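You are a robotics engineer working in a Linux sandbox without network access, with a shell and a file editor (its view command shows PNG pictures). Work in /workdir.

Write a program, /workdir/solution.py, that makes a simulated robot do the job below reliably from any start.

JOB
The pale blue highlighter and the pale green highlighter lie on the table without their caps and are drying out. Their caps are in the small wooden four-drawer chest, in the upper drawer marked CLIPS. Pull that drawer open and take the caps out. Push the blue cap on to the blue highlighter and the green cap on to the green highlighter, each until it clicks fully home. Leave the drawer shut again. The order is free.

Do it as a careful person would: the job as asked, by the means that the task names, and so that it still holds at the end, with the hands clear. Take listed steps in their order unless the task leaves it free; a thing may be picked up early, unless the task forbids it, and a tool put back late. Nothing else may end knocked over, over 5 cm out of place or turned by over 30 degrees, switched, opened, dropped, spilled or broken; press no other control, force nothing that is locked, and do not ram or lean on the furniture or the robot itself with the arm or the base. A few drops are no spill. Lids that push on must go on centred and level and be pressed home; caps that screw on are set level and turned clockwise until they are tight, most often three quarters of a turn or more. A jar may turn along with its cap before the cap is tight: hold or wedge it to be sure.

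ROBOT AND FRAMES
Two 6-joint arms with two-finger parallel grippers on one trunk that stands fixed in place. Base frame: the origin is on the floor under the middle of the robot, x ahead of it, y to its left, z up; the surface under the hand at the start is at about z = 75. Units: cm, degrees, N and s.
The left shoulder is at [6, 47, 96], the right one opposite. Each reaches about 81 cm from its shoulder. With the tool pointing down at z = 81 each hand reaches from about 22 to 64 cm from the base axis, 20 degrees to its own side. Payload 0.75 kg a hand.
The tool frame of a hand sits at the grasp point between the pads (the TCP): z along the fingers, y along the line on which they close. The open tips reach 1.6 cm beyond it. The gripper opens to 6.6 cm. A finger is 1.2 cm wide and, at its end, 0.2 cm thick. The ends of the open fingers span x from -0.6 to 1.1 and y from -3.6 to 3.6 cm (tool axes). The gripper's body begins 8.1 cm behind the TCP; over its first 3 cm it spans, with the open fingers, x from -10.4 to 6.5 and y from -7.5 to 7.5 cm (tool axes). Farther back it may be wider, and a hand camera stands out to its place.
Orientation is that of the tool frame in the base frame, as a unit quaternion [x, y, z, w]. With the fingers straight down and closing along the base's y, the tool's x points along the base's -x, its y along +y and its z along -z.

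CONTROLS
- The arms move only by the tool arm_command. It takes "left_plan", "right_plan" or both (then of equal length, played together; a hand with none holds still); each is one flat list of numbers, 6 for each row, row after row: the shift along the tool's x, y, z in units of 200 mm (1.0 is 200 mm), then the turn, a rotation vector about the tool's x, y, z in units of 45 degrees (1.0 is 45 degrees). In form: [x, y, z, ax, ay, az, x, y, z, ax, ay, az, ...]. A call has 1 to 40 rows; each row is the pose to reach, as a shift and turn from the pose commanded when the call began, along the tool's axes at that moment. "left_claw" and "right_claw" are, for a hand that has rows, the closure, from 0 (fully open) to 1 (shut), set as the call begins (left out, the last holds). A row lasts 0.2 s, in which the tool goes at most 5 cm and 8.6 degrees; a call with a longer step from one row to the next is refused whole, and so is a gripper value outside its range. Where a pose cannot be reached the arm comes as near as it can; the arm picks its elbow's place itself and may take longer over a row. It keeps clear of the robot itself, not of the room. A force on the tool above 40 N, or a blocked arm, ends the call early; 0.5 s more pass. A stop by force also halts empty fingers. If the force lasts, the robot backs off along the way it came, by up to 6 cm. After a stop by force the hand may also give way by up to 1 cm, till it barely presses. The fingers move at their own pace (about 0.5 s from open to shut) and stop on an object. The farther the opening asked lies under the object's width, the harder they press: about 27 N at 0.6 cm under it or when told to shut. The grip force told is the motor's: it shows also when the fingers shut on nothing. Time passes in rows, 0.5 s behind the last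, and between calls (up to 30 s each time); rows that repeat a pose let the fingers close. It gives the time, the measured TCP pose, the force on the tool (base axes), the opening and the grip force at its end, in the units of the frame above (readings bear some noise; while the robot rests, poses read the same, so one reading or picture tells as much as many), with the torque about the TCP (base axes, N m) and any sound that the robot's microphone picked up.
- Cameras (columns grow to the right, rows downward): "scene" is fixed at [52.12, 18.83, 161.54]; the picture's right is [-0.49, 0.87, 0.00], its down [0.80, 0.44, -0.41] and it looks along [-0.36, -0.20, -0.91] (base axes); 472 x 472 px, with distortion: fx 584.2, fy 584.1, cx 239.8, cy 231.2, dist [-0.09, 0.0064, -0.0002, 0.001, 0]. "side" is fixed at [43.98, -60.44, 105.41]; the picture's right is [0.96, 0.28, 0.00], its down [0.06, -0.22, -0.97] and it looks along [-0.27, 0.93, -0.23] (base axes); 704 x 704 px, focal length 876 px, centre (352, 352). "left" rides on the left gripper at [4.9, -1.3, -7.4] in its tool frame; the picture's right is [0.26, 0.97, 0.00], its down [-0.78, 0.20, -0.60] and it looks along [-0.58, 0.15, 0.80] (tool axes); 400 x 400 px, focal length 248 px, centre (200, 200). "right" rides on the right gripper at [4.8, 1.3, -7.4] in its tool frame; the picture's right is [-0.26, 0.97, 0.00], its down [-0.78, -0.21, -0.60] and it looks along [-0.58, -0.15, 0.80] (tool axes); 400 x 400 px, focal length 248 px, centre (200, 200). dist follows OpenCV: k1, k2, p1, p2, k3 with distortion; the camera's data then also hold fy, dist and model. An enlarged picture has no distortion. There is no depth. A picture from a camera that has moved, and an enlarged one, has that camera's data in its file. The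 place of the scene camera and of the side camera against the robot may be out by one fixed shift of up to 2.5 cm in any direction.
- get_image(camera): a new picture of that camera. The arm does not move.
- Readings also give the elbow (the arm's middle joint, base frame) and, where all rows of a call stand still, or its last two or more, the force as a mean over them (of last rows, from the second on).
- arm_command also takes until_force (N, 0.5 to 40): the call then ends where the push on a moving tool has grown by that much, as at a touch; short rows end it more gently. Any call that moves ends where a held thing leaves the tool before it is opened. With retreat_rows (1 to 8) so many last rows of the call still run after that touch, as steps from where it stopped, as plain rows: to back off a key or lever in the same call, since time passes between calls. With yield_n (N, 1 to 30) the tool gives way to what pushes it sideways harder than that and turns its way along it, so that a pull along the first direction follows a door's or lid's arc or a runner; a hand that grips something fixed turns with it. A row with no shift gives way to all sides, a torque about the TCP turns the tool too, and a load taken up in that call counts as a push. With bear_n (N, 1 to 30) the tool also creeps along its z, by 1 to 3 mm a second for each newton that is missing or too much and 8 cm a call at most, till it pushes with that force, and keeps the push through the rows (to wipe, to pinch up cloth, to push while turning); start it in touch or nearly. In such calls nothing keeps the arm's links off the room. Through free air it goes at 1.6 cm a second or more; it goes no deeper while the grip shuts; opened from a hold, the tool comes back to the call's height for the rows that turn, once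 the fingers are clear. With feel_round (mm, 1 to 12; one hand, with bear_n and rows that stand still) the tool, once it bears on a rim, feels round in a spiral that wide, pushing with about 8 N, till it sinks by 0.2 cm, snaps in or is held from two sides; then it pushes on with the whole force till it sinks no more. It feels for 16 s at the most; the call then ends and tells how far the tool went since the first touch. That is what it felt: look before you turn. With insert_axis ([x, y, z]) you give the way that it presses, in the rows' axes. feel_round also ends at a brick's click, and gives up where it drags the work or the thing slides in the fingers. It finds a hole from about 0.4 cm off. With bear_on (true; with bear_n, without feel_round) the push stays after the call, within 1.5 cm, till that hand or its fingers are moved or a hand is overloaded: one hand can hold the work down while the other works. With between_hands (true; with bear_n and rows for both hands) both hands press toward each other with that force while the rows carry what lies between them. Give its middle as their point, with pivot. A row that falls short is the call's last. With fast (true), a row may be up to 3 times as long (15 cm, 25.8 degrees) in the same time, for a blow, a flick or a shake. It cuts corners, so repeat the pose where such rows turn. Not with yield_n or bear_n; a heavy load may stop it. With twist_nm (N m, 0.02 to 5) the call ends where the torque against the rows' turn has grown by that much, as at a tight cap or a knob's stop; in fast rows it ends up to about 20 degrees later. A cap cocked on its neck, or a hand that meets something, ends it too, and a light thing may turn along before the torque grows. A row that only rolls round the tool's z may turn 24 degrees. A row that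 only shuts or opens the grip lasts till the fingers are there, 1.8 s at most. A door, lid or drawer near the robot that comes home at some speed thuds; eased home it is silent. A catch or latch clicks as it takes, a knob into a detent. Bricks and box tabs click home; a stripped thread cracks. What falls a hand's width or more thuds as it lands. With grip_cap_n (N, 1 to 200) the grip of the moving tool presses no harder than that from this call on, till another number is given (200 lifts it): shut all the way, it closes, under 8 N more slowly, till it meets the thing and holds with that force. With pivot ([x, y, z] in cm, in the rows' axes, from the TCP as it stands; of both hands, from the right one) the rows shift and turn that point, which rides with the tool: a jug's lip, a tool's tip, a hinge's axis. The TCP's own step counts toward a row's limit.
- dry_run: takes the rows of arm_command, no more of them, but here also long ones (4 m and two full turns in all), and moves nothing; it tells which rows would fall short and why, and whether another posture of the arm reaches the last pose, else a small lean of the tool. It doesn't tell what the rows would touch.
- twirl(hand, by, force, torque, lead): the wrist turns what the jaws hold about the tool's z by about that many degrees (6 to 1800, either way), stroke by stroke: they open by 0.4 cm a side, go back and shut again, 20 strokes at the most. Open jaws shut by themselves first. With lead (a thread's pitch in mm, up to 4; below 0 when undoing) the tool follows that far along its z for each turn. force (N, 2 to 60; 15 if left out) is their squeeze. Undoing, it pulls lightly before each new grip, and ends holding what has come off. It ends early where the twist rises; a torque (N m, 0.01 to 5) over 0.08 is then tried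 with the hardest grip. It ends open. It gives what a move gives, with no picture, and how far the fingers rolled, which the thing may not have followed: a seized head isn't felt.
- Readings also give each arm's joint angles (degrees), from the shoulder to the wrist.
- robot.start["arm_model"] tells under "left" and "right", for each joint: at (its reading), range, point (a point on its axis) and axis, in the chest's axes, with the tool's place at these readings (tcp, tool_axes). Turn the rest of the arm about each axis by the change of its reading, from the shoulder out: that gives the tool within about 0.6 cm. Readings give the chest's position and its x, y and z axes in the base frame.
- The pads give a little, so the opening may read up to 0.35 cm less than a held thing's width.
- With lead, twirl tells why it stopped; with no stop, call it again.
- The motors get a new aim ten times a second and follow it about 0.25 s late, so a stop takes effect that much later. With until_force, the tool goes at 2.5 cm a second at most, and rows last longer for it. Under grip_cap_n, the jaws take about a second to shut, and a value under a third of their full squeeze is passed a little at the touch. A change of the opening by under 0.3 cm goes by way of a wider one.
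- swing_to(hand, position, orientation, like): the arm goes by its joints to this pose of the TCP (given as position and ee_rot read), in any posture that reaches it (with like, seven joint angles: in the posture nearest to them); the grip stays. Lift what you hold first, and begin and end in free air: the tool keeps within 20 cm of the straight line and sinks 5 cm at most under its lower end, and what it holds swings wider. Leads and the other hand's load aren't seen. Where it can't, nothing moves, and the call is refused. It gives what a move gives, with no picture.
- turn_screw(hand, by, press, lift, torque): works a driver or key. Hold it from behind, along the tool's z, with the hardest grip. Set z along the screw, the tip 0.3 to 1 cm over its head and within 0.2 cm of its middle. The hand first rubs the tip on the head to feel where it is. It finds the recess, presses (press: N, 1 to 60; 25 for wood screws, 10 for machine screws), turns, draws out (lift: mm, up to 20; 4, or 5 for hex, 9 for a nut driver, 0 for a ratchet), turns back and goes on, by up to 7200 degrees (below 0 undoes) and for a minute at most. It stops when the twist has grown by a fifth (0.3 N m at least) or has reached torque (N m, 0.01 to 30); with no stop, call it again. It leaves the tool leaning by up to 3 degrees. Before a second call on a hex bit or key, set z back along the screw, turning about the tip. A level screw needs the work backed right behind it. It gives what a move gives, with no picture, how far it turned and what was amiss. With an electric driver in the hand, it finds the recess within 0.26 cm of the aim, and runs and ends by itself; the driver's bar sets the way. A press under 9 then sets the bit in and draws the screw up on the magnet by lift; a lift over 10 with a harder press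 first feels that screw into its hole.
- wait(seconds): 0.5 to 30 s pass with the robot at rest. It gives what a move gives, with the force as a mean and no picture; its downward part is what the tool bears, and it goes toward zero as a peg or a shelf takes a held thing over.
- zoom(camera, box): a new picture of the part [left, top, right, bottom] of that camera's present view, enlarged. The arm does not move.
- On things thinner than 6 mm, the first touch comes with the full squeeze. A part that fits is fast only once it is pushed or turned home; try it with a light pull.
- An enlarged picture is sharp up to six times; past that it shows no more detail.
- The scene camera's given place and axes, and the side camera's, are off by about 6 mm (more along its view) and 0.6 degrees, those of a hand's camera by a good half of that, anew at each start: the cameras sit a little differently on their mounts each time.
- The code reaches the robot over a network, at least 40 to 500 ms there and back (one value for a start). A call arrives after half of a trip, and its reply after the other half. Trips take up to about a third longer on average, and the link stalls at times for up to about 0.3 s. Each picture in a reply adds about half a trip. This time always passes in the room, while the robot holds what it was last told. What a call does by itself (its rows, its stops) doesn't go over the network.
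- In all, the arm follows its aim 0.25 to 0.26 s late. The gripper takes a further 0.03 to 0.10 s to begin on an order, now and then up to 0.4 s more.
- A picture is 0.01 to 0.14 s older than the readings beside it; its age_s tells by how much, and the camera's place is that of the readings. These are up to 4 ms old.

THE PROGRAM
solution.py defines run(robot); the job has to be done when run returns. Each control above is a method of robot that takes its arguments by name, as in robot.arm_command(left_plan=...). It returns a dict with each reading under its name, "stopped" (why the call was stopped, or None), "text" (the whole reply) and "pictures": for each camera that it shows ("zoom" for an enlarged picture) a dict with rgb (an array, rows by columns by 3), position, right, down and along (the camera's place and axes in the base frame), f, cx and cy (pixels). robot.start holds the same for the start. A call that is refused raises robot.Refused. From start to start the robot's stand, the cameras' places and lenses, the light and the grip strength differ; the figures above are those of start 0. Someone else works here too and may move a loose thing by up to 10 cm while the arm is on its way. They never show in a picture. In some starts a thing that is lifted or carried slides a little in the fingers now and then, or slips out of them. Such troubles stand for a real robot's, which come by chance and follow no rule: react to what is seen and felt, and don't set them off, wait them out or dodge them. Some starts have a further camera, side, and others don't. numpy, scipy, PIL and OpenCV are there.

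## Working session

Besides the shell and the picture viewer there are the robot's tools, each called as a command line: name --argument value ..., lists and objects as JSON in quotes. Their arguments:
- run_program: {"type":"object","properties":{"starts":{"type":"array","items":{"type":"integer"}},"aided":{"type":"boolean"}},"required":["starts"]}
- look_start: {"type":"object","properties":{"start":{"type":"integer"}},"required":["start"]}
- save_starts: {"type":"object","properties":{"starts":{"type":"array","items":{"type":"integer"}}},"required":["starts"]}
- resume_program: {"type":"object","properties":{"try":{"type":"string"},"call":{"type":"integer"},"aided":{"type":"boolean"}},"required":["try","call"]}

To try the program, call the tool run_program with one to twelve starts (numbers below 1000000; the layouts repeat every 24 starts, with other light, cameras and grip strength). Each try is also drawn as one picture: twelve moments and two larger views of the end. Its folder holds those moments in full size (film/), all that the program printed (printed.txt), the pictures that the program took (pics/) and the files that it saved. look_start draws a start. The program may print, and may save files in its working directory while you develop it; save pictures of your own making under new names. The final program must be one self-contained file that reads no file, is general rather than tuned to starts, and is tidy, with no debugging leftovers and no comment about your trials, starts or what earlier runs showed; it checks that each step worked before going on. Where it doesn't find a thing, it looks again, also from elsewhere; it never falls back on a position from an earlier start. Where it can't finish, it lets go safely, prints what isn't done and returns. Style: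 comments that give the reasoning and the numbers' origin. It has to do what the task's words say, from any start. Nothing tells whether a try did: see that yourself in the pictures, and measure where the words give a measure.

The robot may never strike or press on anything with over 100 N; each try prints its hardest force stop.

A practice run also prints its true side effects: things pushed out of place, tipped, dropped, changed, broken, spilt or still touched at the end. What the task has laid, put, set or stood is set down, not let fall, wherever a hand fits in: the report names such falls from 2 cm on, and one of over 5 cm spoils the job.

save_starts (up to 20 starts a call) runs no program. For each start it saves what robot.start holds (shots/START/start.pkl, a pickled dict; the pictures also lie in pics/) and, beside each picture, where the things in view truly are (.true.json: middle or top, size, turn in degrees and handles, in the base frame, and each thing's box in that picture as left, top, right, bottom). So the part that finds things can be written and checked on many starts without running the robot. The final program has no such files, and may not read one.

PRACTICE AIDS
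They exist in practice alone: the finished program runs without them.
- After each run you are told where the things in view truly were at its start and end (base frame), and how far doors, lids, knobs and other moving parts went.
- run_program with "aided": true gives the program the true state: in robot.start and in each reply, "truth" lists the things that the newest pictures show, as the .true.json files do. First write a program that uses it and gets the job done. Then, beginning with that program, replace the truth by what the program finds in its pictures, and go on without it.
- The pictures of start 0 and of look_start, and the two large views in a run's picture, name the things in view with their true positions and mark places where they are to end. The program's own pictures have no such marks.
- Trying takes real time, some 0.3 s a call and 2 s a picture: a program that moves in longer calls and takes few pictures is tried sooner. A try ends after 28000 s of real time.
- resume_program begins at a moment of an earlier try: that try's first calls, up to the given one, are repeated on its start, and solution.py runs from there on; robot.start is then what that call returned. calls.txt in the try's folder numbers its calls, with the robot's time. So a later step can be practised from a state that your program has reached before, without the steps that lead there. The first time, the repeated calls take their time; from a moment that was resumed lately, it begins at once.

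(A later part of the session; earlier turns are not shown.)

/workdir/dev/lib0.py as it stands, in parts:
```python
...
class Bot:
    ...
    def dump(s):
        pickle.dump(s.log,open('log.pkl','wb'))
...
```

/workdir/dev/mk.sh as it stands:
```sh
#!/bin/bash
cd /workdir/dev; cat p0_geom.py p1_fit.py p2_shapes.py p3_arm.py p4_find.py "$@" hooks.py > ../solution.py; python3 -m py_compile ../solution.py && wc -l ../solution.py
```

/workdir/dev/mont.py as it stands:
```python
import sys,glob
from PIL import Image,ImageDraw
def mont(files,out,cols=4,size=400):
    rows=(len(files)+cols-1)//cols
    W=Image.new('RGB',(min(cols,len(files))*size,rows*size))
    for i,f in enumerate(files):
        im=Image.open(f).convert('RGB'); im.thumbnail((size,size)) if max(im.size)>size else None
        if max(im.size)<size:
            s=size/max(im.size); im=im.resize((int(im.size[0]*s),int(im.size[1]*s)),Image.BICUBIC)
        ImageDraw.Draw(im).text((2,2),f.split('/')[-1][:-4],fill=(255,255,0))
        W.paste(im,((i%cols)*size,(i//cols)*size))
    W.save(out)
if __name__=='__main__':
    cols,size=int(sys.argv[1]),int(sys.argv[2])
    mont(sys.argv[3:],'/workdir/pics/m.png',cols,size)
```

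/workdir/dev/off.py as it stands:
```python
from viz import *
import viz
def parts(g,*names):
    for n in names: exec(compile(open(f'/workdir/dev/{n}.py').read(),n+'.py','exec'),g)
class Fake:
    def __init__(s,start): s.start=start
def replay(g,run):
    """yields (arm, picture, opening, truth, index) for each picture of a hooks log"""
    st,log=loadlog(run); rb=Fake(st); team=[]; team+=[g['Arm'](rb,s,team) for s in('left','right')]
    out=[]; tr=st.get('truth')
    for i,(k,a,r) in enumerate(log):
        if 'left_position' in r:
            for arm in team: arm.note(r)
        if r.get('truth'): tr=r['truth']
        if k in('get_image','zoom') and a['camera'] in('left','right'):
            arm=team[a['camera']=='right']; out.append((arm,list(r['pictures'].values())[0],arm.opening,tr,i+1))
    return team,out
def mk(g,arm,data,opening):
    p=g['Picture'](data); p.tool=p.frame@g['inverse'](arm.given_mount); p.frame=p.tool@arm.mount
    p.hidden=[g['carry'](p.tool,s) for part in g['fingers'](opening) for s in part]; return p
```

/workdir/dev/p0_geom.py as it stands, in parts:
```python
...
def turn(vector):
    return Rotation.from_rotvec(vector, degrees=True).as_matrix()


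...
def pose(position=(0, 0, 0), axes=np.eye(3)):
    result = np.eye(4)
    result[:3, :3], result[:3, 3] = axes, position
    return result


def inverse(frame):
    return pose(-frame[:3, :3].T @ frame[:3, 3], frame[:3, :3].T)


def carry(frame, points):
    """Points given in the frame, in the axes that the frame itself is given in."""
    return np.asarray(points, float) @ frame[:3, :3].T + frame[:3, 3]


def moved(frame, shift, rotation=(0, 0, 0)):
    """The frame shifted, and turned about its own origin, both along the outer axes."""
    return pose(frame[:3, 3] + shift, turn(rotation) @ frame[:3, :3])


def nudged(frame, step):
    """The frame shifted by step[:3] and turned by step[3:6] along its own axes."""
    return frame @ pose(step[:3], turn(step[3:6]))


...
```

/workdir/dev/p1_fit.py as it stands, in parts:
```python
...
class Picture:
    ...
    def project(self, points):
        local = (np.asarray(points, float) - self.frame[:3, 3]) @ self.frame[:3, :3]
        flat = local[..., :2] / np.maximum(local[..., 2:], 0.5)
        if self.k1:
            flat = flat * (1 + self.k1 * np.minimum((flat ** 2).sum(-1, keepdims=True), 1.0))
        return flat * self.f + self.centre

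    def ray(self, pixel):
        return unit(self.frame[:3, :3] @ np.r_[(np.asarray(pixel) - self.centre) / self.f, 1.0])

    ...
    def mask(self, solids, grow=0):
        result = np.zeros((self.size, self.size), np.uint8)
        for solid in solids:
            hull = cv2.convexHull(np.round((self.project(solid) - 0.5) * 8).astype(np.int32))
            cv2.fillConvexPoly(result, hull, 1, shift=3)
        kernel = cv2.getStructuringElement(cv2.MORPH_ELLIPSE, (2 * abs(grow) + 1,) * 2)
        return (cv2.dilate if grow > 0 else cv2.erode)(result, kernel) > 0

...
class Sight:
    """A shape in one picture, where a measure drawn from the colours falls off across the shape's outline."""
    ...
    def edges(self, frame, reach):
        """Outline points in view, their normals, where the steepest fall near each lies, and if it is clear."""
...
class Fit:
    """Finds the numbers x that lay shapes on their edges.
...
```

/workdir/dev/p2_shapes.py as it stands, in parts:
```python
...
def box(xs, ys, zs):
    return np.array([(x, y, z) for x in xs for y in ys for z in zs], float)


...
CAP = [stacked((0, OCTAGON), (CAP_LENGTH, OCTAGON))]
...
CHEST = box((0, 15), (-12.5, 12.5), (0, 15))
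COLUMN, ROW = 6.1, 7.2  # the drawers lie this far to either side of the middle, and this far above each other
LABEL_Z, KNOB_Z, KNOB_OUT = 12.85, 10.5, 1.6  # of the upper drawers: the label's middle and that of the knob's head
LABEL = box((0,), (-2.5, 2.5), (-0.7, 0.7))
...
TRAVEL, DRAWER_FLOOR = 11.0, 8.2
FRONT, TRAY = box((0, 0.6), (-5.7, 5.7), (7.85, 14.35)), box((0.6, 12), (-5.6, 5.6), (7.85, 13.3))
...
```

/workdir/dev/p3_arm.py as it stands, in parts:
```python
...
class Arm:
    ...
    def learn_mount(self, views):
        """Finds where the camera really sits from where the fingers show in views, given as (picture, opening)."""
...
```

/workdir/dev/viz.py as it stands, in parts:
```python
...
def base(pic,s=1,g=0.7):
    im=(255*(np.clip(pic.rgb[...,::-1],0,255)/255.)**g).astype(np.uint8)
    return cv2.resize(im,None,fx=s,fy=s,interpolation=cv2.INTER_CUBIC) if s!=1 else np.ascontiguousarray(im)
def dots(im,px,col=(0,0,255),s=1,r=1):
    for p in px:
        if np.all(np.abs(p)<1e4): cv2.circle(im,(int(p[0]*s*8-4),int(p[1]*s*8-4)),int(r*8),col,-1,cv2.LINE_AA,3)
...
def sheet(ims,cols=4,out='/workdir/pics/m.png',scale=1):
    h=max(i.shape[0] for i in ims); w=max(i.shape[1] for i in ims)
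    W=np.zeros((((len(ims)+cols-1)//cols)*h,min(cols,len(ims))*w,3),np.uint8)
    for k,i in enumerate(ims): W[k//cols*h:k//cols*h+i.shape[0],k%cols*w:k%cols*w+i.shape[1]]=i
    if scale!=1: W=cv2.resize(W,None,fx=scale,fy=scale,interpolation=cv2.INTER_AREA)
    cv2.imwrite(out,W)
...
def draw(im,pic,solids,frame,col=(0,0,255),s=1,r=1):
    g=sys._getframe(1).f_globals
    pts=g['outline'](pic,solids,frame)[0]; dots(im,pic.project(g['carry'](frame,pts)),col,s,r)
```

run_program --starts '[1,2,4]' --aided true

```text
start 1: the program ran to its end; ended at 49 s after 47 calls; force stops 0; side effects: none; picture: runs/011_start1/film.png
truly, at the start (base frame, cm): clips drawer middle [39.8, 10.6, 85.0], slid to 0.03 (shut 0.0, open 11.0); highlighter middle [28.0, -9.4, 75.6], turned -90.0 degrees; highlighter middle [38.0, -9.4, 75.6], turned -90.0 degrees; dial middle [41.0, 22.2, 94.8], turned to 0.0 degrees (shut 0.0, open 355.0); timer middle [41.0, 22.2, 91.7], turned -90.0 degrees; tapes drawer middle [39.8, 22.8, 85.0], slid to 0.04 (shut 0.0, open 11.0); trinket dish middle [41.0, 11.7, 91.2], turned -90.0 degrees; desk chest middle [41.0, 16.7, 82.5], turned -90.0 degrees; erasers drawer middle [39.8, 22.8, 77.8], slid to 0.0 (shut 0.0, open 11.0); badges drawer middle [39.8, 10.6, 77.8], slid to 0.0 (shut 0.0, open 11.0); tape dispenser middle [61.0, 16.5, 78.6], turned -4.0 degrees; zebra bookmark middle [53.3, -12.2, 76.5], turned -90.0 degrees; rubber stamp middle [50.0, 49.0, 78.9], turned -90.0 degrees; bird bookmark middle [55.2, -6.6, 76.5], turned -90.0 degrees; wrapped craft mat middle [53.1, -23.9, 75.1], turned -91.0 degrees; wrapped notebook middle [57.4, -10.1, 75.8], turned -90.0 degrees
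truly, at the end (base frame, cm): clips drawer middle [32.8, 8.7, 85.0], slid to 10.58 (shut 0.0, open 11.0); highlighter middle [28.0, -9.4, 75.6], turned -90.0 degrees; highlighter middle [38.0, -9.4, 75.6], turned -90.0 degrees; highlighter cap middle [34.6, 4.8, 85.0], turned -79.0 degrees; highlighter cap middle [33.9, 8.7, 85.0], turned -80.0 degrees; trinket dish middle [44.0, 11.9, 91.2], turned -80.0 degrees; dial middle [42.1, 21.8, 94.8], turned to 0.0 degrees (shut 0.0, open 355.0); timer middle [42.1, 21.8, 91.7], turned -79.0 degrees; desk chest middle [43.2, 16.8, 82.5], turned -79.0 degrees; badges drawer middle [43.0, 10.6, 77.8], slid to 0.16 (shut 0.0, open 11.0); tapes drawer middle [40.8, 22.6, 85.0], slid to 0.06 (shut 0.0, open 11.0); erasers drawer middle [40.9, 22.6, 77.8], slid to 0.03 (shut 0.0, open 11.0); zebra bookmark middle [53.3, -12.2, 76.5], turned -90.0 degrees; wrapped craft mat middle [53.1, -23.9, 75.1], turned -91.0 degrees; bird bookmark middle [55.2, -6.6, 76.5], turned -90.0 degrees; glitter pen middle [56.8, -19.2, 75.6], turned 180.0 degrees
truly, parts that move: clips drawer slides from 0 (shut) to 110 (open) mm: 0.3 at the start, -0 to 105.9 on the way, 105.8 at the end; dial turns from 0 (shut) to 355 (open) degrees: 0 at the start, 0 to 0 on the way, 0 at the end; tapes drawer slides from 0 (shut) to 110 (open) mm: 0.4 at the start, 0.4 to 0.6 on the way, 0.6 at the end; erasers drawer slides from 0 (shut) to 110 (open) mm: 0 at the start, 0 to 0.3 on the way, 0.3 at the end; badges drawer slides from 0 (shut) to 110 (open) mm: 0 at the start, 0 to 1.6 on the way, 1.6 at the end
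[4 t=4] True
[8 t=8] True
[12 t=13] [31.96 18.55 72.97 -1.56  4.14  4.05] -2.5153383264594007 [1.   0.96 0.85 0.96 0.83]
[15 t=16] 8 [-0.12  0.09  0.    0.33  0.19 -0.44] [-0.22 -0.39 -0.14  0.76 -0.04 -0.85]
[16 t=16] [32.53 17.8  73.78 -1.86  3.54  5.52] -2.3332275624637004 [0.96 0.82 1.   0.62 0.97]
[19 t=19] 2.5 [-0.05  0.01 -0.07 -0.14 -0.31 -0.42] [-0.72 -0.83  0.51 -0.65 -0.78 -0.69]
[20 t=19] [33.58 16.75 73.81 -2.08  3.32 10.55] -2.3826957002182243 [0.62 0.9  1.   1.   0.89]
[24 t=24] 0 [ 0.07 -0.05  0.08 -0.31 -0.36  0.11] [-1.07 -0.59  0.4  -0.24 -0.42 -0.38]
[25 t=24] [31.56 16.49 74.49 -2.81  9.7  18.01] -4.358312274520408 [0.57 0.02 0.36 0.   0.  ]
[25 t=24] tip in chest [ 2.53 -0.37 -0.44]
[26 t=26] 1.18
[27 t=30] pulled [-9.28 -2.42  0.    0.68 -0.44  1.82] [-3.8 20.6  3.3]
[29 t=34] pulled [-10.45  -2.87  -0.02   0.68  -0.44   1.82] [-2.1 14.4  5.2]
[32 t=37] [30.8  15.37 75.57 -7.33 18.65  9.34] 7.211484882827828 [0.3  0.54 0.   0.   0.84 0.21] 10.58 [{'name': 'desk chest', 'centre': [43.2, 16.8, 82.5], 'size': [25.0, 15.0, 15.0], 'yaw': -79.0, 'tilt': 0, 'foot_top_z': [75.0, 90.0]}]
[34 t=39] [32.51 14.39 77.24 -8.    9.08 10.46] 7.368094463454989 [0.48 0.78 0.   0.38 0.4  0.22]
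[34 t=39] [[33.9, 8.7, 85.0], [34.6, 4.8, 85.0]] [32.8, 8.7, 85.0]
[35 t=43] [-0.01  0.14  0.09  0.1  -0.09 -0.12] [ 46.    2.7 101.6  14.2  52.7 -39.5]
[37 t=45] [ 0.08  0.05 -0.13 -0.25  0.05 -0.09] [ 47.8   7.7 100.2  13.7  48.8 -38.4]
[40 t=46] [-0.02 -0.17  0.05  0.2  -0.28  0.1 ] [ 46.5   8.5 104.9  16.5  43.8 -42.4]
[44 t=48] [-0.03 -0.05  0.04 -0.18  0.32 -0.06] [ 50.   14.4  95.4  12.7  46.3 -36.1]

start 2: the program ran to its end; ended at 51 s after 42 calls; force stops 0; side effects: none; picture: runs/011_start2/film.png
truly, at the start (base frame, cm): clips drawer middle [49.7, 10.7, 85.0], slid to 0.03 (shut 0.0, open 11.0); highlighter middle [38.0, -9.3, 75.6], turned -90.0 degrees; highlighter middle [48.0, -9.3, 75.6], turned -90.0 degrees; dial middle [51.0, 22.2, 94.8], turned to 0.0 degrees (shut 0.0, open 355.0); timer middle [51.0, 22.2, 91.7], turned -90.0 degrees; trinket dish middle [51.0, 11.8, 91.2], turned -90.0 degrees; tapes drawer middle [49.7, 22.9, 85.0], slid to 0.04 (shut 0.0, open 11.0); desk chest middle [51.0, 16.7, 82.5], turned -90.0 degrees; erasers drawer middle [49.8, 22.8, 77.8], slid to 0.0 (shut 0.0, open 11.0); badges drawer middle [49.8, 10.6, 77.8], slid to 0.0 (shut 0.0, open 11.0); zebra bookmark middle [63.3, -12.1, 76.5], turned -90.0 degrees; wrapped craft mat middle [63.1, -23.9, 75.1], turned -91.0 degrees; bird bookmark middle [65.2, -6.5, 76.5], turned -90.0 degrees; glitter pen middle [66.8, -19.2, 75.6], turned 180.0 degrees; wrapped notebook middle [67.4, -10.1, 75.8], turned -90.0 degrees; bear sticky note pack middle [62.6, -33.0, 75.2], turned -90.0 degrees
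truly, at the end (base frame, cm): clips drawer middle [38.7, 10.8, 85.0], slid to 10.97 (shut 0.0, open 11.0); highlighter middle [38.0, -9.3, 75.6], turned -90.0 degrees; highlighter middle [48.0, -9.3, 75.6], turned -90.0 degrees; highlighter cap middle [39.9, 6.7, 85.0], turned -91.0 degrees; highlighter cap middle [39.9, 10.7, 85.0], turned -91.0 degrees; trinket dish middle [50.9, 11.8, 91.2], turned -91.0 degrees; dial middle [51.0, 22.3, 94.8], turned to 0.0 degrees (shut 0.0, open 355.0); timer middle [51.0, 22.3, 91.7], turned -91.0 degrees; badges drawer middle [49.7, 10.7, 77.8], slid to 0.0 (shut 0.0, open 11.0); desk chest middle [50.9, 16.8, 82.5], turned -91.0 degrees; tapes drawer middle [49.8, 22.9, 85.0], slid to 0.04 (shut 0.0, open 11.0); erasers drawer middle [49.8, 22.9, 77.8], slid to 0.0 (shut 0.0, open 11.0); wrapped craft mat middle [63.1, -23.9, 75.1], turned -91.0 degrees; zebra bookmark middle [63.3, -12.1, 76.5], turned -90.0 degrees; bird bookmark middle [65.2, -6.5, 76.5], turned -90.0 degrees; bear sticky note pack middle [62.6, -33.0, 75.2], turned -90.0 degrees
truly, parts that move: clips drawer slides from 0 (shut) to 110 (open) mm: 0.3 at the start, 0 to 109.7 on the way, 109.7 at the end; dial turns from 0 (shut) to 355 (open) degrees: 0 at the start, 0 to 0 on the way, 0 at the end; tapes drawer slides from 0 (shut) to 110 (open) mm: 0.4 at the start, 0.4 to 0.4 on the way, 0.4 at the end; erasers drawer slides from 0 (shut) to 110 (open) mm: 0 at the start, 0 to 0 on the way, 0 at the end; badges drawer slides from 0 (shut) to 110 (open) mm: 0 at the start, 0 to 0 on the way, 0 at the end
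[4 t=4] True
[8 t=9] True
[12 t=15] [44.   17.51 75.49  1.6  -1.13 -0.92] 0.09870736832307088 [1.   0.93 1.   1.   1.  ]
[15 t=18] 8 [ 0.06 -0.    0.    0.04 -0.27 -0.39] [-0.06 -0.42  0.14 -0.02 -0.34 -0.13]
[16 t=18] [44.01 17.27 75.42  1.68 -0.92 -1.08] 0.20697827228866228 [1.   0.92 1.   1.   1.  ]
[17 t=20] 2.5 [-0.01 -0.03  0.04 -0.28  0.18  0.06] [-0.15 -0.51  0.13  0.34 -0.47 -0.29]
[18 t=20] [43.93 17.17 75.36  1.93 -0.62 -1.24] 0.39876499823066586 [1.   0.88 1.   0.   1.  ]
[19 t=22] 0 [-0.05  0.01  0.08  0.33 -0.13 -0.13] [-0.01 -0.56  0.11  0.12 -0.15 -0.33]
[20 t=22] [43.93 17.1  75.29  1.87 -0.64 -1.35] 0.5413853386946024 [1.   0.94 1.   0.   1.  ]
[20 t=22] tip in chest [-0.34  0.04 -0.01]
[21 t=25] 1.42
[22 t=30] pulled [-10.89   0.18   0.03   0.04  -0.32  -0.59] [  7.9 -18.   -7.4]
[24 t=32] pulled [-10.97   0.24   0.05   0.15  -0.33  -0.56] [  5.9 -14.8  -8.3]
[27 t=36] [45.5  18.57 74.52  1.74  6.41 -1.57] 12.115499139831641 [0.07 0.9  0.   0.5  0.   0.74] 10.97 [{'name': 'desk chest', 'centre': [50.9, 16.8, 82.5], 'size': [25.0, 15.0, 15.0], 'yaw': -91.0, 'tilt': 0, 'foot_top_z': [75.0, 90.0]}]
[29 t=39] [43.4  17.72 78.99  3.71  1.56 -2.06] 11.109247347553929 [0.14 0.42 0.   0.   0.23 0.39]
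[29 t=39] [[39.9, 10.7, 85.0], [39.9, 6.7, 85.0]] [38.7, 10.8, 85.0]
[30 t=44] [ 0.01 -0.12  0.13 -0.02 -0.17 -0.01] [ 47.1  10.2  88.    3.6  63.3 -48.4]
[32 t=45] [-0.06 -0.01 -0.1   0.08  0.25  0.03] [ 48.4  14.5  87.7   3.1  58.9 -47.3]
[35 t=48] [ 0.03 -0.03  0.09  0.14 -0.15  0.09] [ 46.7  14.9  92.3   4.4  54.4 -49.8]
[39 t=50] [-0.01 -0.1   0.01 -0.49  0.19 -0.01] [ 50.7  20.7  83.8   1.9  57.  -44.6]

start 4: the program ran to its end; ended at 46 s after 47 calls; force stops 0; side effects: none; picture: runs/011_start4/film.png
truly, at the start (base frame, cm): clips drawer middle [44.8, 10.6, 85.0], slid to 0.03 (shut 0.0, open 11.0); highlighter middle [33.0, -9.4, 75.6], turned -90.0 degrees; highlighter middle [43.0, -9.4, 75.6], turned -90.0 degrees; dial middle [46.0, 22.2, 94.8], turned to 0.0 degrees (shut 0.0, open 355.0); timer middle [46.0, 22.2, 91.7], turned -90.0 degrees; trinket dish middle [46.0, 11.7, 91.2], turned -90.0 degrees; tapes drawer middle [44.8, 22.8, 85.0], slid to 0.04 (shut 0.0, open 11.0); desk chest middle [46.0, 16.7, 82.5], turned -90.0 degrees; zebra bookmark middle [58.3, -12.2, 76.5], turned -90.0 degrees; wrapped craft mat middle [58.1, -23.9, 75.1], turned -91.0 degrees; erasers drawer middle [44.8, 22.8, 77.8], slid to 0.0 (shut 0.0, open 11.0); bird bookmark middle [60.2, -6.6, 76.5], turned -90.0 degrees; glitter pen middle [61.8, -19.2, 75.6], turned 180.0 degrees; wrapped notebook middle [62.4, -10.1, 75.8], turned -90.0 degrees; badges drawer middle [44.8, 10.6, 77.8], slid to 0.0 (shut 0.0, open 11.0); pencil middle [64.2, -18.2, 75.4], turned -180.0 degrees
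truly, at the end (base frame, cm): clips drawer middle [33.9, 11.1, 85.0], slid to 10.59 (shut 0.0, open 11.0); highlighter middle [33.0, -9.4, 75.6], turned -90.0 degrees; highlighter middle [43.0, -9.4, 75.6], turned -90.0 degrees; highlighter cap middle [35.0, 6.9, 85.0], turned -92.0 degrees; highlighter cap middle [35.1, 10.9, 85.0], turned -91.0 degrees; trinket dish middle [45.7, 11.9, 91.2], turned -92.0 degrees; badges drawer middle [44.5, 10.8, 77.8], slid to 0.0 (shut 0.0, open 11.0); desk chest middle [45.8, 16.9, 82.5], turned -92.0 degrees; timer middle [46.0, 22.4, 91.7], turned -92.0 degrees; dial middle [46.0, 22.4, 94.8], turned to 0.0 degrees (shut 0.0, open 355.0); tapes drawer middle [44.7, 23.0, 85.0], slid to 0.06 (shut 0.0, open 11.0); wrapped craft mat middle [58.1, -23.9, 75.1], turned -91.0 degrees; zebra bookmark middle [58.3, -12.2, 76.5], turned -90.0 degrees; bird bookmark middle [60.2, -6.6, 76.5], turned -90.0 degrees; bear sticky note pack middle [57.6, -33.0, 75.2], turned -90.0 degrees; glitter pen middle [61.8, -19.2, 75.6], turned 180.0 degrees
truly, parts that move: clips drawer slides from 0 (shut) to 110 (open) mm: 0.3 at the start, 0.3 to 105.9 on the way, 105.9 at the end; dial turns from 0 (shut) to 355 (open) degrees: 0 at the start, 0 to 0 on the way, 0 at the end; tapes drawer slides from 0 (shut) to 110 (open) mm: 0.4 at the start, 0.4 to 0.6 on the way, 0.6 at the end; erasers drawer slides from 0 (shut) to 110 (open) mm: 0 at the start, 0 to 0.1 on the way, 0.1 at the end; badges drawer slides from 0 (shut) to 110 (open) mm: 0 at the start, 0 to 0 on the way, 0 at the end
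[4 t=3] True
[8 t=7] True
[12 t=12] [39.9  16.35 75.48  1.16 -2.56 -2.4 ] 0.044404868548431314 [1.   0.97 0.92 1.   0.79]
[15 t=14] 8 [-0.12  0.02  0.22  0.1  -0.04 -0.2 ] [ 0.04 -0.44 -0.27  0.23  0.03 -0.33]
[16 t=14] [39.6  16.31 75.32  1.31 -2.21 -2.86] 0.15564718868781563 [1.   0.87 1.   1.   0.97]
[19 t=18] 2.5 [-0.01  0.05 -0.05  0.03  0.08  0.13] [-0.06 -0.71  0.51  0.22 -0.69 -0.26]
[20 t=18] [39.38 16.27 75.16  1.46 -1.89 -2.95] 0.29873527728097193 [1.   0.91 1.   1.   1.  ]
[24 t=22] 0 [0.08 0.12 0.04 0.1  0.15 0.37] [-0.15 -0.66  0.01  0.12 -0.19 -0.25]
[25 t=22] [39.27 16.21 75.1   1.44 -1.76 -3.  ] 0.44144942608690696 [1.   0.96 1.   0.   1.  ]
[25 t=22] tip in chest [-0.28 -0.07  0.02]
[26 t=24] 1.44
[27 t=29] pulled [-10.79   0.61  -0.04   0.2   -0.14  -0.3 ] [  7.  -16.8 -10.1]
[29 t=31] pulled [-10.94   0.72  -0.02   0.43  -0.01  -0.24] [  5.8 -15.6 -11. ]
[32 t=35] [41.03 17.04 74.27  1.57  1.87 -3.83] 11.720482678781877 [0.04 0.89 0.   0.   0.   0.74] 10.59 [{'name': 'desk chest', 'centre': [45.8, 16.9, 82.5], 'size': [25.0, 15.0, 15.0], 'yaw': -92.0, 'tilt': 0, 'foot_top_z': [75.0, 90.0]}]
[34 t=37] [ 43.47  16.58  76.37   2.58 -10.19  -2.66] 12.219248706205159 [0.37 1.   0.   0.   0.   0.48]
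[34 t=37] [[35.1, 10.9, 85.0], [35.0, 6.9, 85.0]] [33.9, 11.1, 85.0]
[35 t=41] [-0.12  0.31 -0.2   0.09  0.17 -0.39] [ 58.5   3.1 108.  -13.2  43.  -30.3]
[37 t=43] [-0.07 -0.2   0.12 -0.33  0.07 -0.04] [ 58.2   8.7 107.2 -14.1  38.6 -29.8]
[40 t=44] [ 0.02  0.07 -0.06  0.24 -0.04  0.  ] [ 56.   10.2 109.8 -13.4  33.8 -31.4]
[44 t=46] [ 0.15  0.05  0.09 -0.19 -0.28 -0.05] [ 59.7  16.3 101.4 -15.1  37.3 -27.2]
```

```bash
cd /workdir; ls runs/011_start1/dbg; python3 dev/mont.py 4 400 runs/011_start1/dbg/00{1,2,3,4}* runs/011_start2/dbg/*{open,above}*; 
```

```text
001_far.jpg
002_far.jpg
003_front.jpg
004_front.jpg
005_near.jpg
006_near.jpg
007_near.jpg
008_near.jpg
009_near.jpg
010_near.jpg
011_open.jpg
012_open.jpg
013_above.jpg
014_above.jpg
```

View /workdir/pics/m.png

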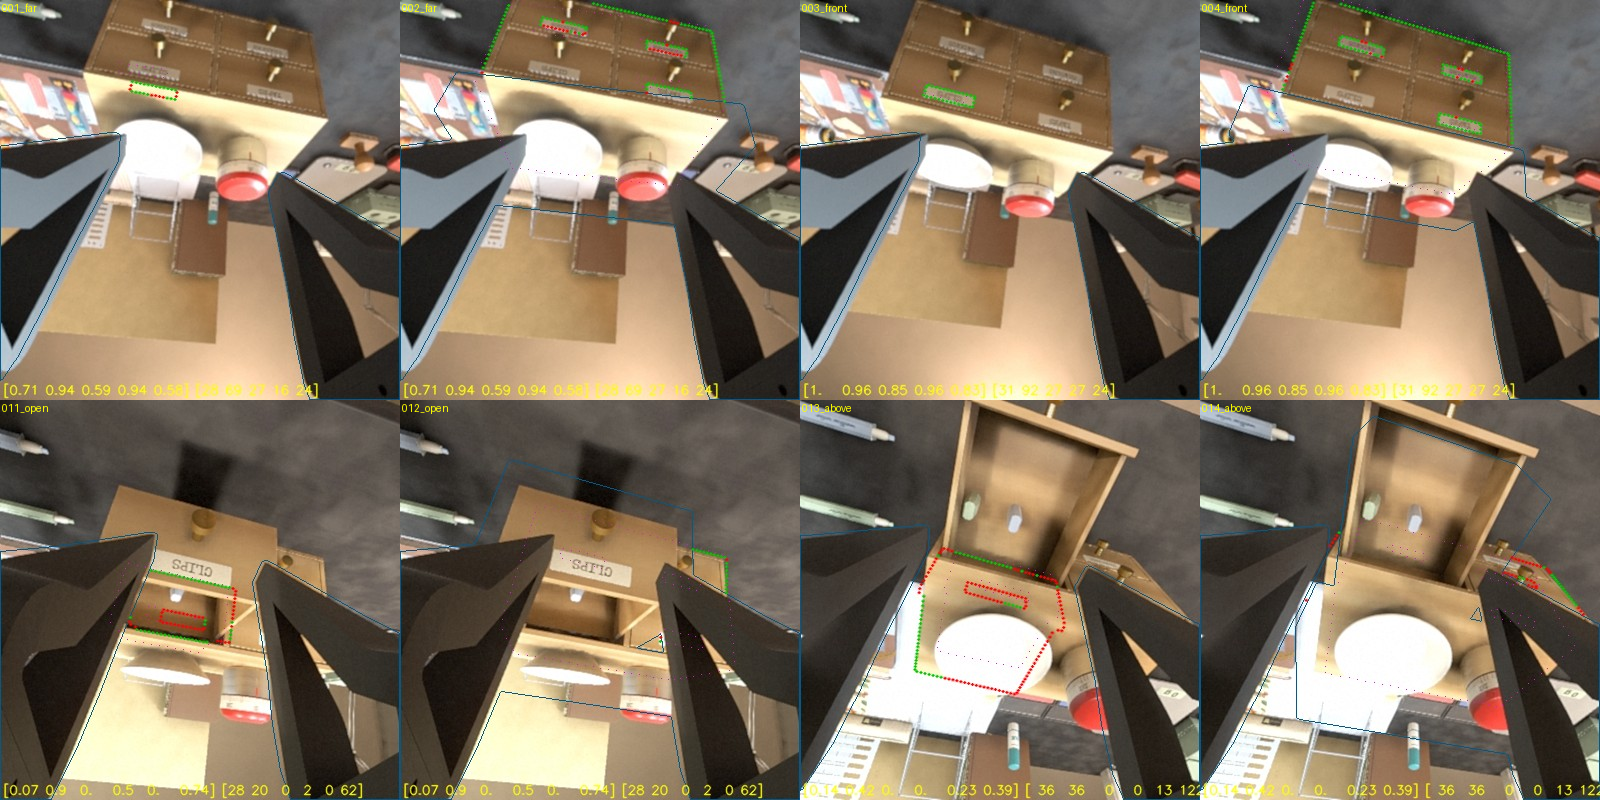

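```bash
cd /workdir; ls runs/011_start2/pics/*.png | tail -12; python3 dev/mont.py 4 420 $(ls runs/011_start2/pics/*.png | tail -9) $(ls runs/011_start4/pics/*.png | tail -3)
```

```text
runs/011_start2/pics/023_left.png
runs/011_start2/pics/033_left.png
runs/011_start2/pics/035_left.png
runs/011_start2/pics/038_left.png
runs/011_start2/pics/040_left.png
runs/011_start2/pics/041_zoom.png
runs/011_start2/pics/043_left.png
runs/011_start2/pics/044_zoom.png
runs/011_start2/pics/045_side.png
runs/011_start2/pics/048_left.png
runs/011_start2/pics/049_zoom.png
runs/011_start2/pics/050_side.png
```

View /workdir/pics/m.png

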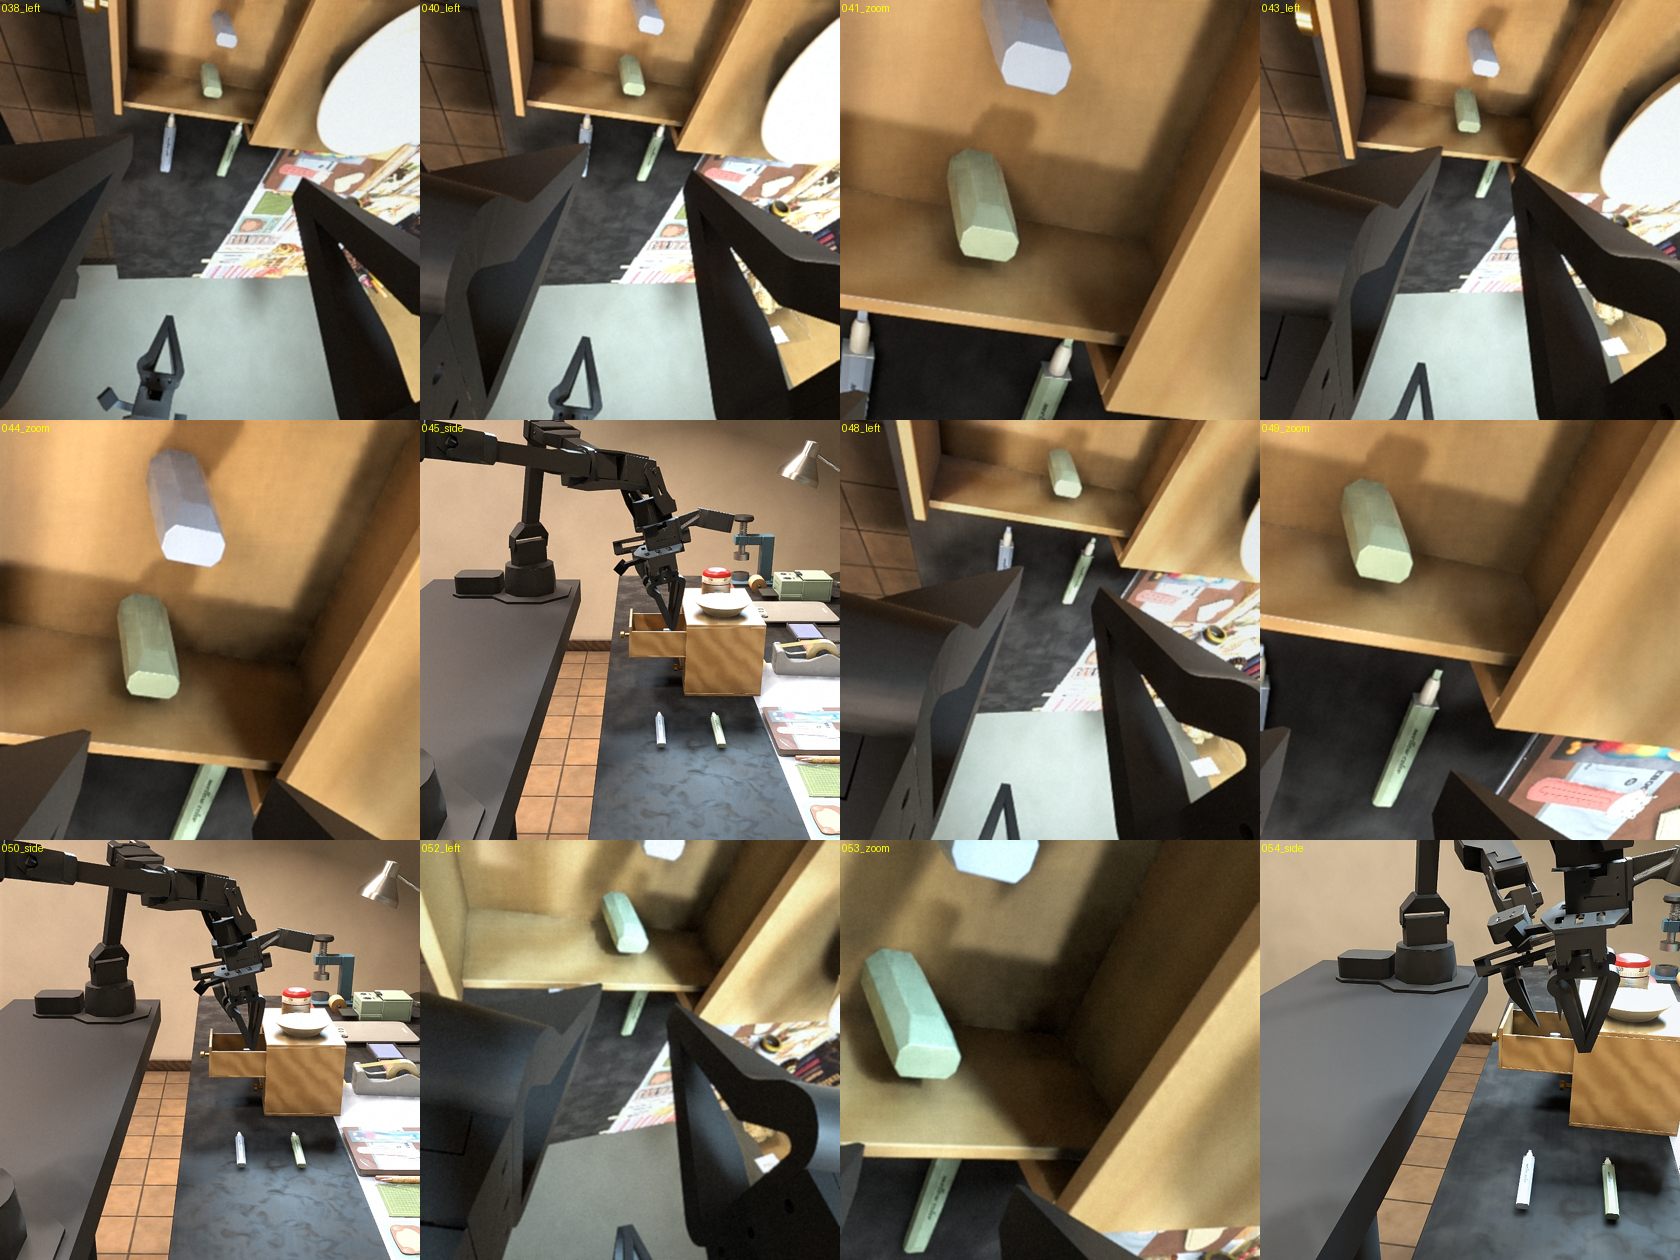

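```bash
cd /workdir; cat >> dev/p1_fit.py <<'EOF'


def coolness(rgb):
    """Pale blue and pale green against wood, however each is shaded."""
    return np.log((rgb[..., 1] + rgb[..., 2]) / 2 + 8) - np.log(rgb[..., 0] + 8)


def narrowing(picture, point, slack):
    """Reaches for a fit, in px: from what a slack of so many cm comes to at that point, down to 3."""
    widest = max(slack * picture.f / np.linalg.norm(point - picture.frame[:3, 3]), 3)
    return np.r_[np.geomspace(widest, 3, 6), 3]
EOF
cat > dev/t4.py <<'EOF'
from off import *
G=globals(); parts(G,'p0_geom','p1_fit','p2_shapes','p3_arm','p4_find')
ims=[]; V=[]
for s,c0,out,caps in ((2,[43.93,17.1,75.29,1.87,-.64,-1.35],10.97,[(7.5,0),(7.55,-4.0)]),(4,[39.1,16.3,75.1,1.44,-1.76,-4.],10.59,[(7.5,0),(7.5,-4.0)])):
    team,pics=replay(G,f'011_start{s}')
    arm=team[0]; mine=[q for q in pics if q[0] is arm]
    arm.learn_mount([(mk(G,a,d,o),o) for a,d,o,t,i in mine[:2]])
    D=moved(pose(),c0[:3],c0[3:])@pose((-out,-COLUMN,0))
    for k,(a,d,o,tr,i) in enumerate(mine[9:]):
        p=mk(G,a,d,o)
        if p.f>300: continue
        q=copy.copy(p); q.hidden=p.hidden+[carry(D,box((out,out+17),(-8,20),(15,20)))]
        S=[Sight(p,[FRONT,box((.6,12),(-5,5),(7.85,13.3))],woodness,.012),Sight(p,[LABEL+(0,0,LABEL_Z)],paper,.03),Sight(q,[CHEST+(out,COLUMN,0)],woodness,.012)]
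        S+=[Sight(p,[CAP[0][:,[1,0,2]]+(x,y,DRAWER_FLOOR)],coolness,.012) for x,y in caps]
        if k>1: S[1].contrast=9
        if k==0: S[3].contrast=S[4].contrast=9
        m=pose((5,0,11)); f=Fit(S,lambda x:[nudged(D@m,x)@inverse(m)]*5,[1,1,1,3,3,3],narrowing(p,carry(D,(5,0,11)),1.5))
        print(s,k,f.x,f.share); D2=f.frames[0]; V.append((p,q,D2,out,k,caps))
        if k>1: D=D2
def sc(lo,hi,lo2,hi2):
    lo,hi,lo2,hi2=map(np.array,(lo,hi,lo2,hi2)); k=(hi2-lo2)/(hi-lo); return pose(lo2-k*lo,np.diag(k))
S=[]
for p,q,D,out,k,caps in V:
    a=copy.copy(p); a.hidden=p.hidden+[carry(D,box((1,12),(-4.7,4.7),(8.2,13)))]
    b=copy.copy(p); b.hidden=p.hidden+[carry(D,FRONT),carry(D,CHEST+(out,COLUMN,0))]
    q.hidden=q.hidden+[carry(D,FRONT),carry(D,box((1,12),(-5,5),(8,13.3)))]
    S+=[Sight(a,[FRONT],woodness,.02),Sight(b,[box((.6,12),(-5,5),(7.85,13.3))],woodness,.02),Sight(p,[LABEL+(0,0,LABEL_Z)],paper,.03 if k<2 else 9),Sight(q,[CHEST+(out,COLUMN,0)],woodness,.02)]
    S+=[Sight(p,[CAP[0][:,[1,0,2]]],coolness,.012 if k else 9) for x,y in caps]
m=pose((5,0,11))
def place(x):
    r=[]
    for j,(p,q,D,out,k,caps) in enumerate(V):
        F=nudged(D@m,x[10+6*j:16+6*j])@inverse(m)
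        r+=[F@sc((0,-5.7,7.85),(.6,5.7,14.35),(0,-5.7-x[0],7.85+x[1]),(.6+x[3],5.7+x[0],14.35+x[2])),
            F@sc((.6,-5,7.85),(12,5,13.3),(.6,-5-x[4],7.85+x[1]),(12,5+x[4],13.3+x[5])),F,F]
        r+=[F@pose((cx+x[9],cy,DRAWER_FLOOR),np.diag([1+x[6],1+x[7],1+x[8]])) for cx,cy in caps]
    return r
f=Fit(S,place,[.3]*6+[.05]*3+[.3]+[1,1,1,3,3,3]*len(V),(10,7,5,4,3,3,3))
print(f.x[:10],f.doubt[:10]); print(f.share.reshape(-1,6))
for j,(p,*_) in enumerate(V):
    im=base(p)
    for s_,F in zip(S[6*j:6*j+6],f.frames[6*j:6*j+6]):
        pts,n,fd,cl=s_.edges(F,3); px=p.project(carry(F,pts)); ok=cl&(abs(((px-fd)*n).sum(1))<1.5); dots(im,px[ok],(0,255,0),r=.8); dots(im,px[~ok],(0,0,255),r=.6)
    ims.append(im[:260])
sheet(ims,4)
EOF
cd dev; python3 t4.py
```

```text
2 0 [-0.    0.05  0.36 -0.32 -0.65 -0.25] [0.92 1.   0.4  0.   0.  ]
2 1 [-0.21  0.6   0.43 -0.84  0.86 -0.23] [0.69 0.49 0.52 0.75 0.8 ]
2 2 [-0.25  0.64 -0.51 -0.77 -0.73 -0.38] [0.98 0.   0.16 0.46 0.91]
2 3 [ 0.04 -0.02  0.23 -0.05  0.88 -0.45] [0.97 0.   0.   0.75 0.96]
2 5 [-0.03  0.04  0.07  0.51  0.03 -0.35] [0.93 0.   0.09 0.56 0.87]
2 7 [ 0.58 -0.41 -0.34  0.65  0.41  0.23] [0.91 0.   0.   0.   0.24]
4 0 [-0.   -0.3   0.56 -1.02 -0.85 -0.76] [0.85 0.57 0.35 0.   0.  ]
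4 1 [ 0.4   0.86  0.13 -0.96 -0.44  0.37] [0.68 0.41 0.41 0.89 1.  ]
4 2 [ 0.43  0.45 -0.24 -0.55 -2.22 -0.35] [0.94 0.   0.11 0.66 0.57]
4 3 [-0.07 -0.08 -0.05  0.49 -1.61 -0.28] [0.87 0.   0.18 0.87 0.76]
4 5 [ 0.24 -0.56 -0.42  2.32 -0.19 -0.27] [0.62 0.   0.22 0.46 0.54]
4 7 [ 0.22  0.15  0.68 -1.8   4.56  0.46] [0.8  0.   0.17 0.12 0.4 ]
[ 0.01  0.01 -0.05  0.07  0.51  0.21  0.   -0.05 -0.01  0.14] [0.07 0.06 0.12 0.05 0.06 0.1  0.02 0.03 0.02 0.05]
[[0.89 0.   1.   1.   0.   0.  ]
 [0.47 1.   0.49 0.88 0.89 0.94]
 [0.93 0.96 0.   1.   1.   1.  ]
 [0.94 0.94 0.   1.   1.   1.  ]
 [0.83 0.86 0.   0.   0.94 1.  ]
 [0.87 0.92 0.   0.   0.   0.55]
 [0.92 0.   0.57 0.95 0.   0.  ]
 [0.75 1.   0.43 0.65 0.33 0.5 ]
 [0.45 0.91 0.   1.   0.97 0.78]
 [0.86 0.82 0.   0.   1.   0.75]
 [0.52 0.8  0.   1.   0.51 0.79]
 [0.64 0.36 0.   0.   0.59 0.72]]
```

View /workdir/pics/m.png

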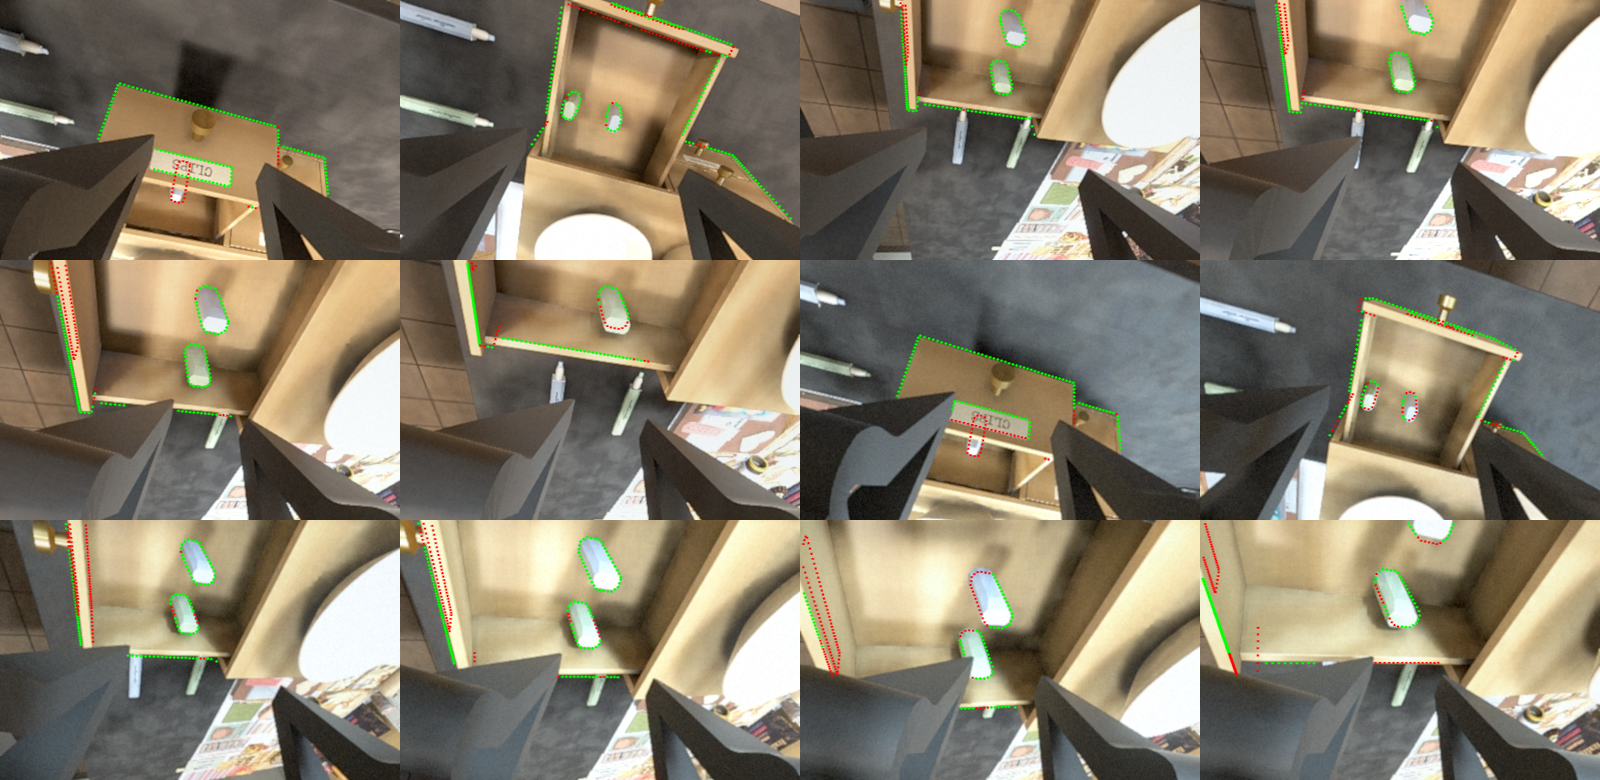

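```bash
cd /workdir; cat > dev/t5.py <<'EOF'
from off import *
G=globals(); parts(G,'p0_geom','p1_fit','p2_shapes','p3_arm','p4_find')
ims=[]; V=[]
for s in (1,2,4):
    team,pics=replay(G,f'011_start{s}')
    arm=team[0]; mine=[q for q in pics if q[0] is arm]
    arm.learn_mount([(mk(G,a,d,o),o) for a,d,o,t,i in mine[:2]])
    for k,(a,d,o,tr,i) in enumerate(mine[9:]):
        p=mk(G,a,d,o)
        if p.f<300: continue
        c=coolness(cv2.GaussianBlur(p.rgb,(0,0),1.5)); m=((c>-.16)&(p.rgb.mean(-1)>90)&~p.mask(p.hidden,5)).astype(np.uint8)
        m=cv2.morphologyEx(m,cv2.MORPH_OPEN,np.ones((25,25),np.uint8))
        n,lab,st,ce=cv2.connectedComponentsWithStats(m)
        for j in range(1,n):
            if st[j,4]<3000 or st[j,1]<2 or st[j,1]+st[j,3]>390: continue
            r=p.ray(ce[j]); dist=p.f*np.sqrt(3.6/st[j,4]); F=pose(p.frame[:3,3]+r*dist,turn(Z*90))
            mid=pose((0,0,-1.8))
            f=Fit([Sight(p,CAP,coolness,.01)],lambda x:[nudged(F,x)@mid],[1,1,1,4,4,4],(25,18,12,8,5,4,3))
            print(s,k,f.x,f.share,f.doubt)
            if f.share[0]>.4: V.append((p,f.frames[0]))
pickle.dump([(p.__dict__,F) for p,F in V],open('/tmp/capviews.pkl','wb'))
for p,F in V[:8]:
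    im=base(p,2,1.0); draw(im,p,CAP,F,(0,0,255),2,.8); u=(p.project(carry(F,(0,0,1.8)))*2).astype(int)
    ims.append(cv2.getRectSubPix(im,(400,400),(float(u[0]),float(u[1]))))
sheet(ims,4)
EOF
cd dev; python3 t5.py
```

```text
1 4 [-0.21 -0.04  0.08 -1.02 -1.24  0.74] [0.21] [0.29 0.08 0.51 1.66 2.29 3.03]
1 4 [-1.33 -0.33 -2.13  3.33  6.88  3.14] [0.81] [0.16 0.04 0.21 0.67 1.19 2.96]
1 6 [-1.34 -0.38 -1.83  4.95 -4.12  2.1 ] [0.49] [0.14 0.03 0.19 0.82 1.59 3.16]
1 6 [-1.17 -0.29 -1.66  3.44  5.62  1.02] [0.75] [0.18 0.04 0.18 0.81 1.69 3.59]
1 8 [-1.1  -0.26 -2.09  3.49  6.1   1.7 ] [0.77] [0.12 0.03 0.18 0.62 1.1  3.17]
1 8 [-0.37 -0.81 -0.97 -3.44  0.07  0.18] [0.31] [0.17 0.24 0.26 2.54 2.33 3.03]
2 4 [-0.87 -0.38 -2.13 -1.94  1.81 -1.25] [0.88] [0.12 0.06 0.25 0.63 0.85 2.47]
2 6 [-0.93 -0.56 -2.71 -1.98  0.47 -1.69] [0.77] [0.1  0.06 0.26 0.68 0.88 2.24]
2 6 [-0.77 -0.24 -1.45 -1.37  2.32 -0.22] [0.93] [0.14 0.05 0.22 0.64 1.16 2.94]
2 8 [-0.63 -0.36 -2.03 -2.28  1.3  -1.44] [0.88] [0.1  0.07 0.26 0.73 0.86 2.33]
2 8 [-0.44 -0.02  0.66  0.46  0.61 -0.15] [0.15] [0.37 0.47 0.49 3.3  2.67 3.86]
4 4 [-1.56 -1.47 -3.08  3.3  -8.85 -4.97] [0.63] [0.06 0.07 0.15 1.07 1.   2.4 ]
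4 4 [-1.28 -0.67 -2.02 -4.74  3.31 -0.82] [0.85] [0.11 0.06 0.16 0.64 0.91 2.6 ]
4 6 [-1.51 -1.01 -2.31  0.2  -5.7  -7.77] [0.77] [0.1  0.07 0.16 0.92 1.43 2.2 ]
4 6 [-0.95 -0.28 -1.21 -4.23  4.41 -0.86] [0.86] [0.15 0.07 0.16 0.89 1.36 2.87]
4 8 [-1.08 -0.75 -2.11 -4.68  2.24 -1.16] [0.84] [0.09 0.07 0.16 0.72 0.86 2.42]
```

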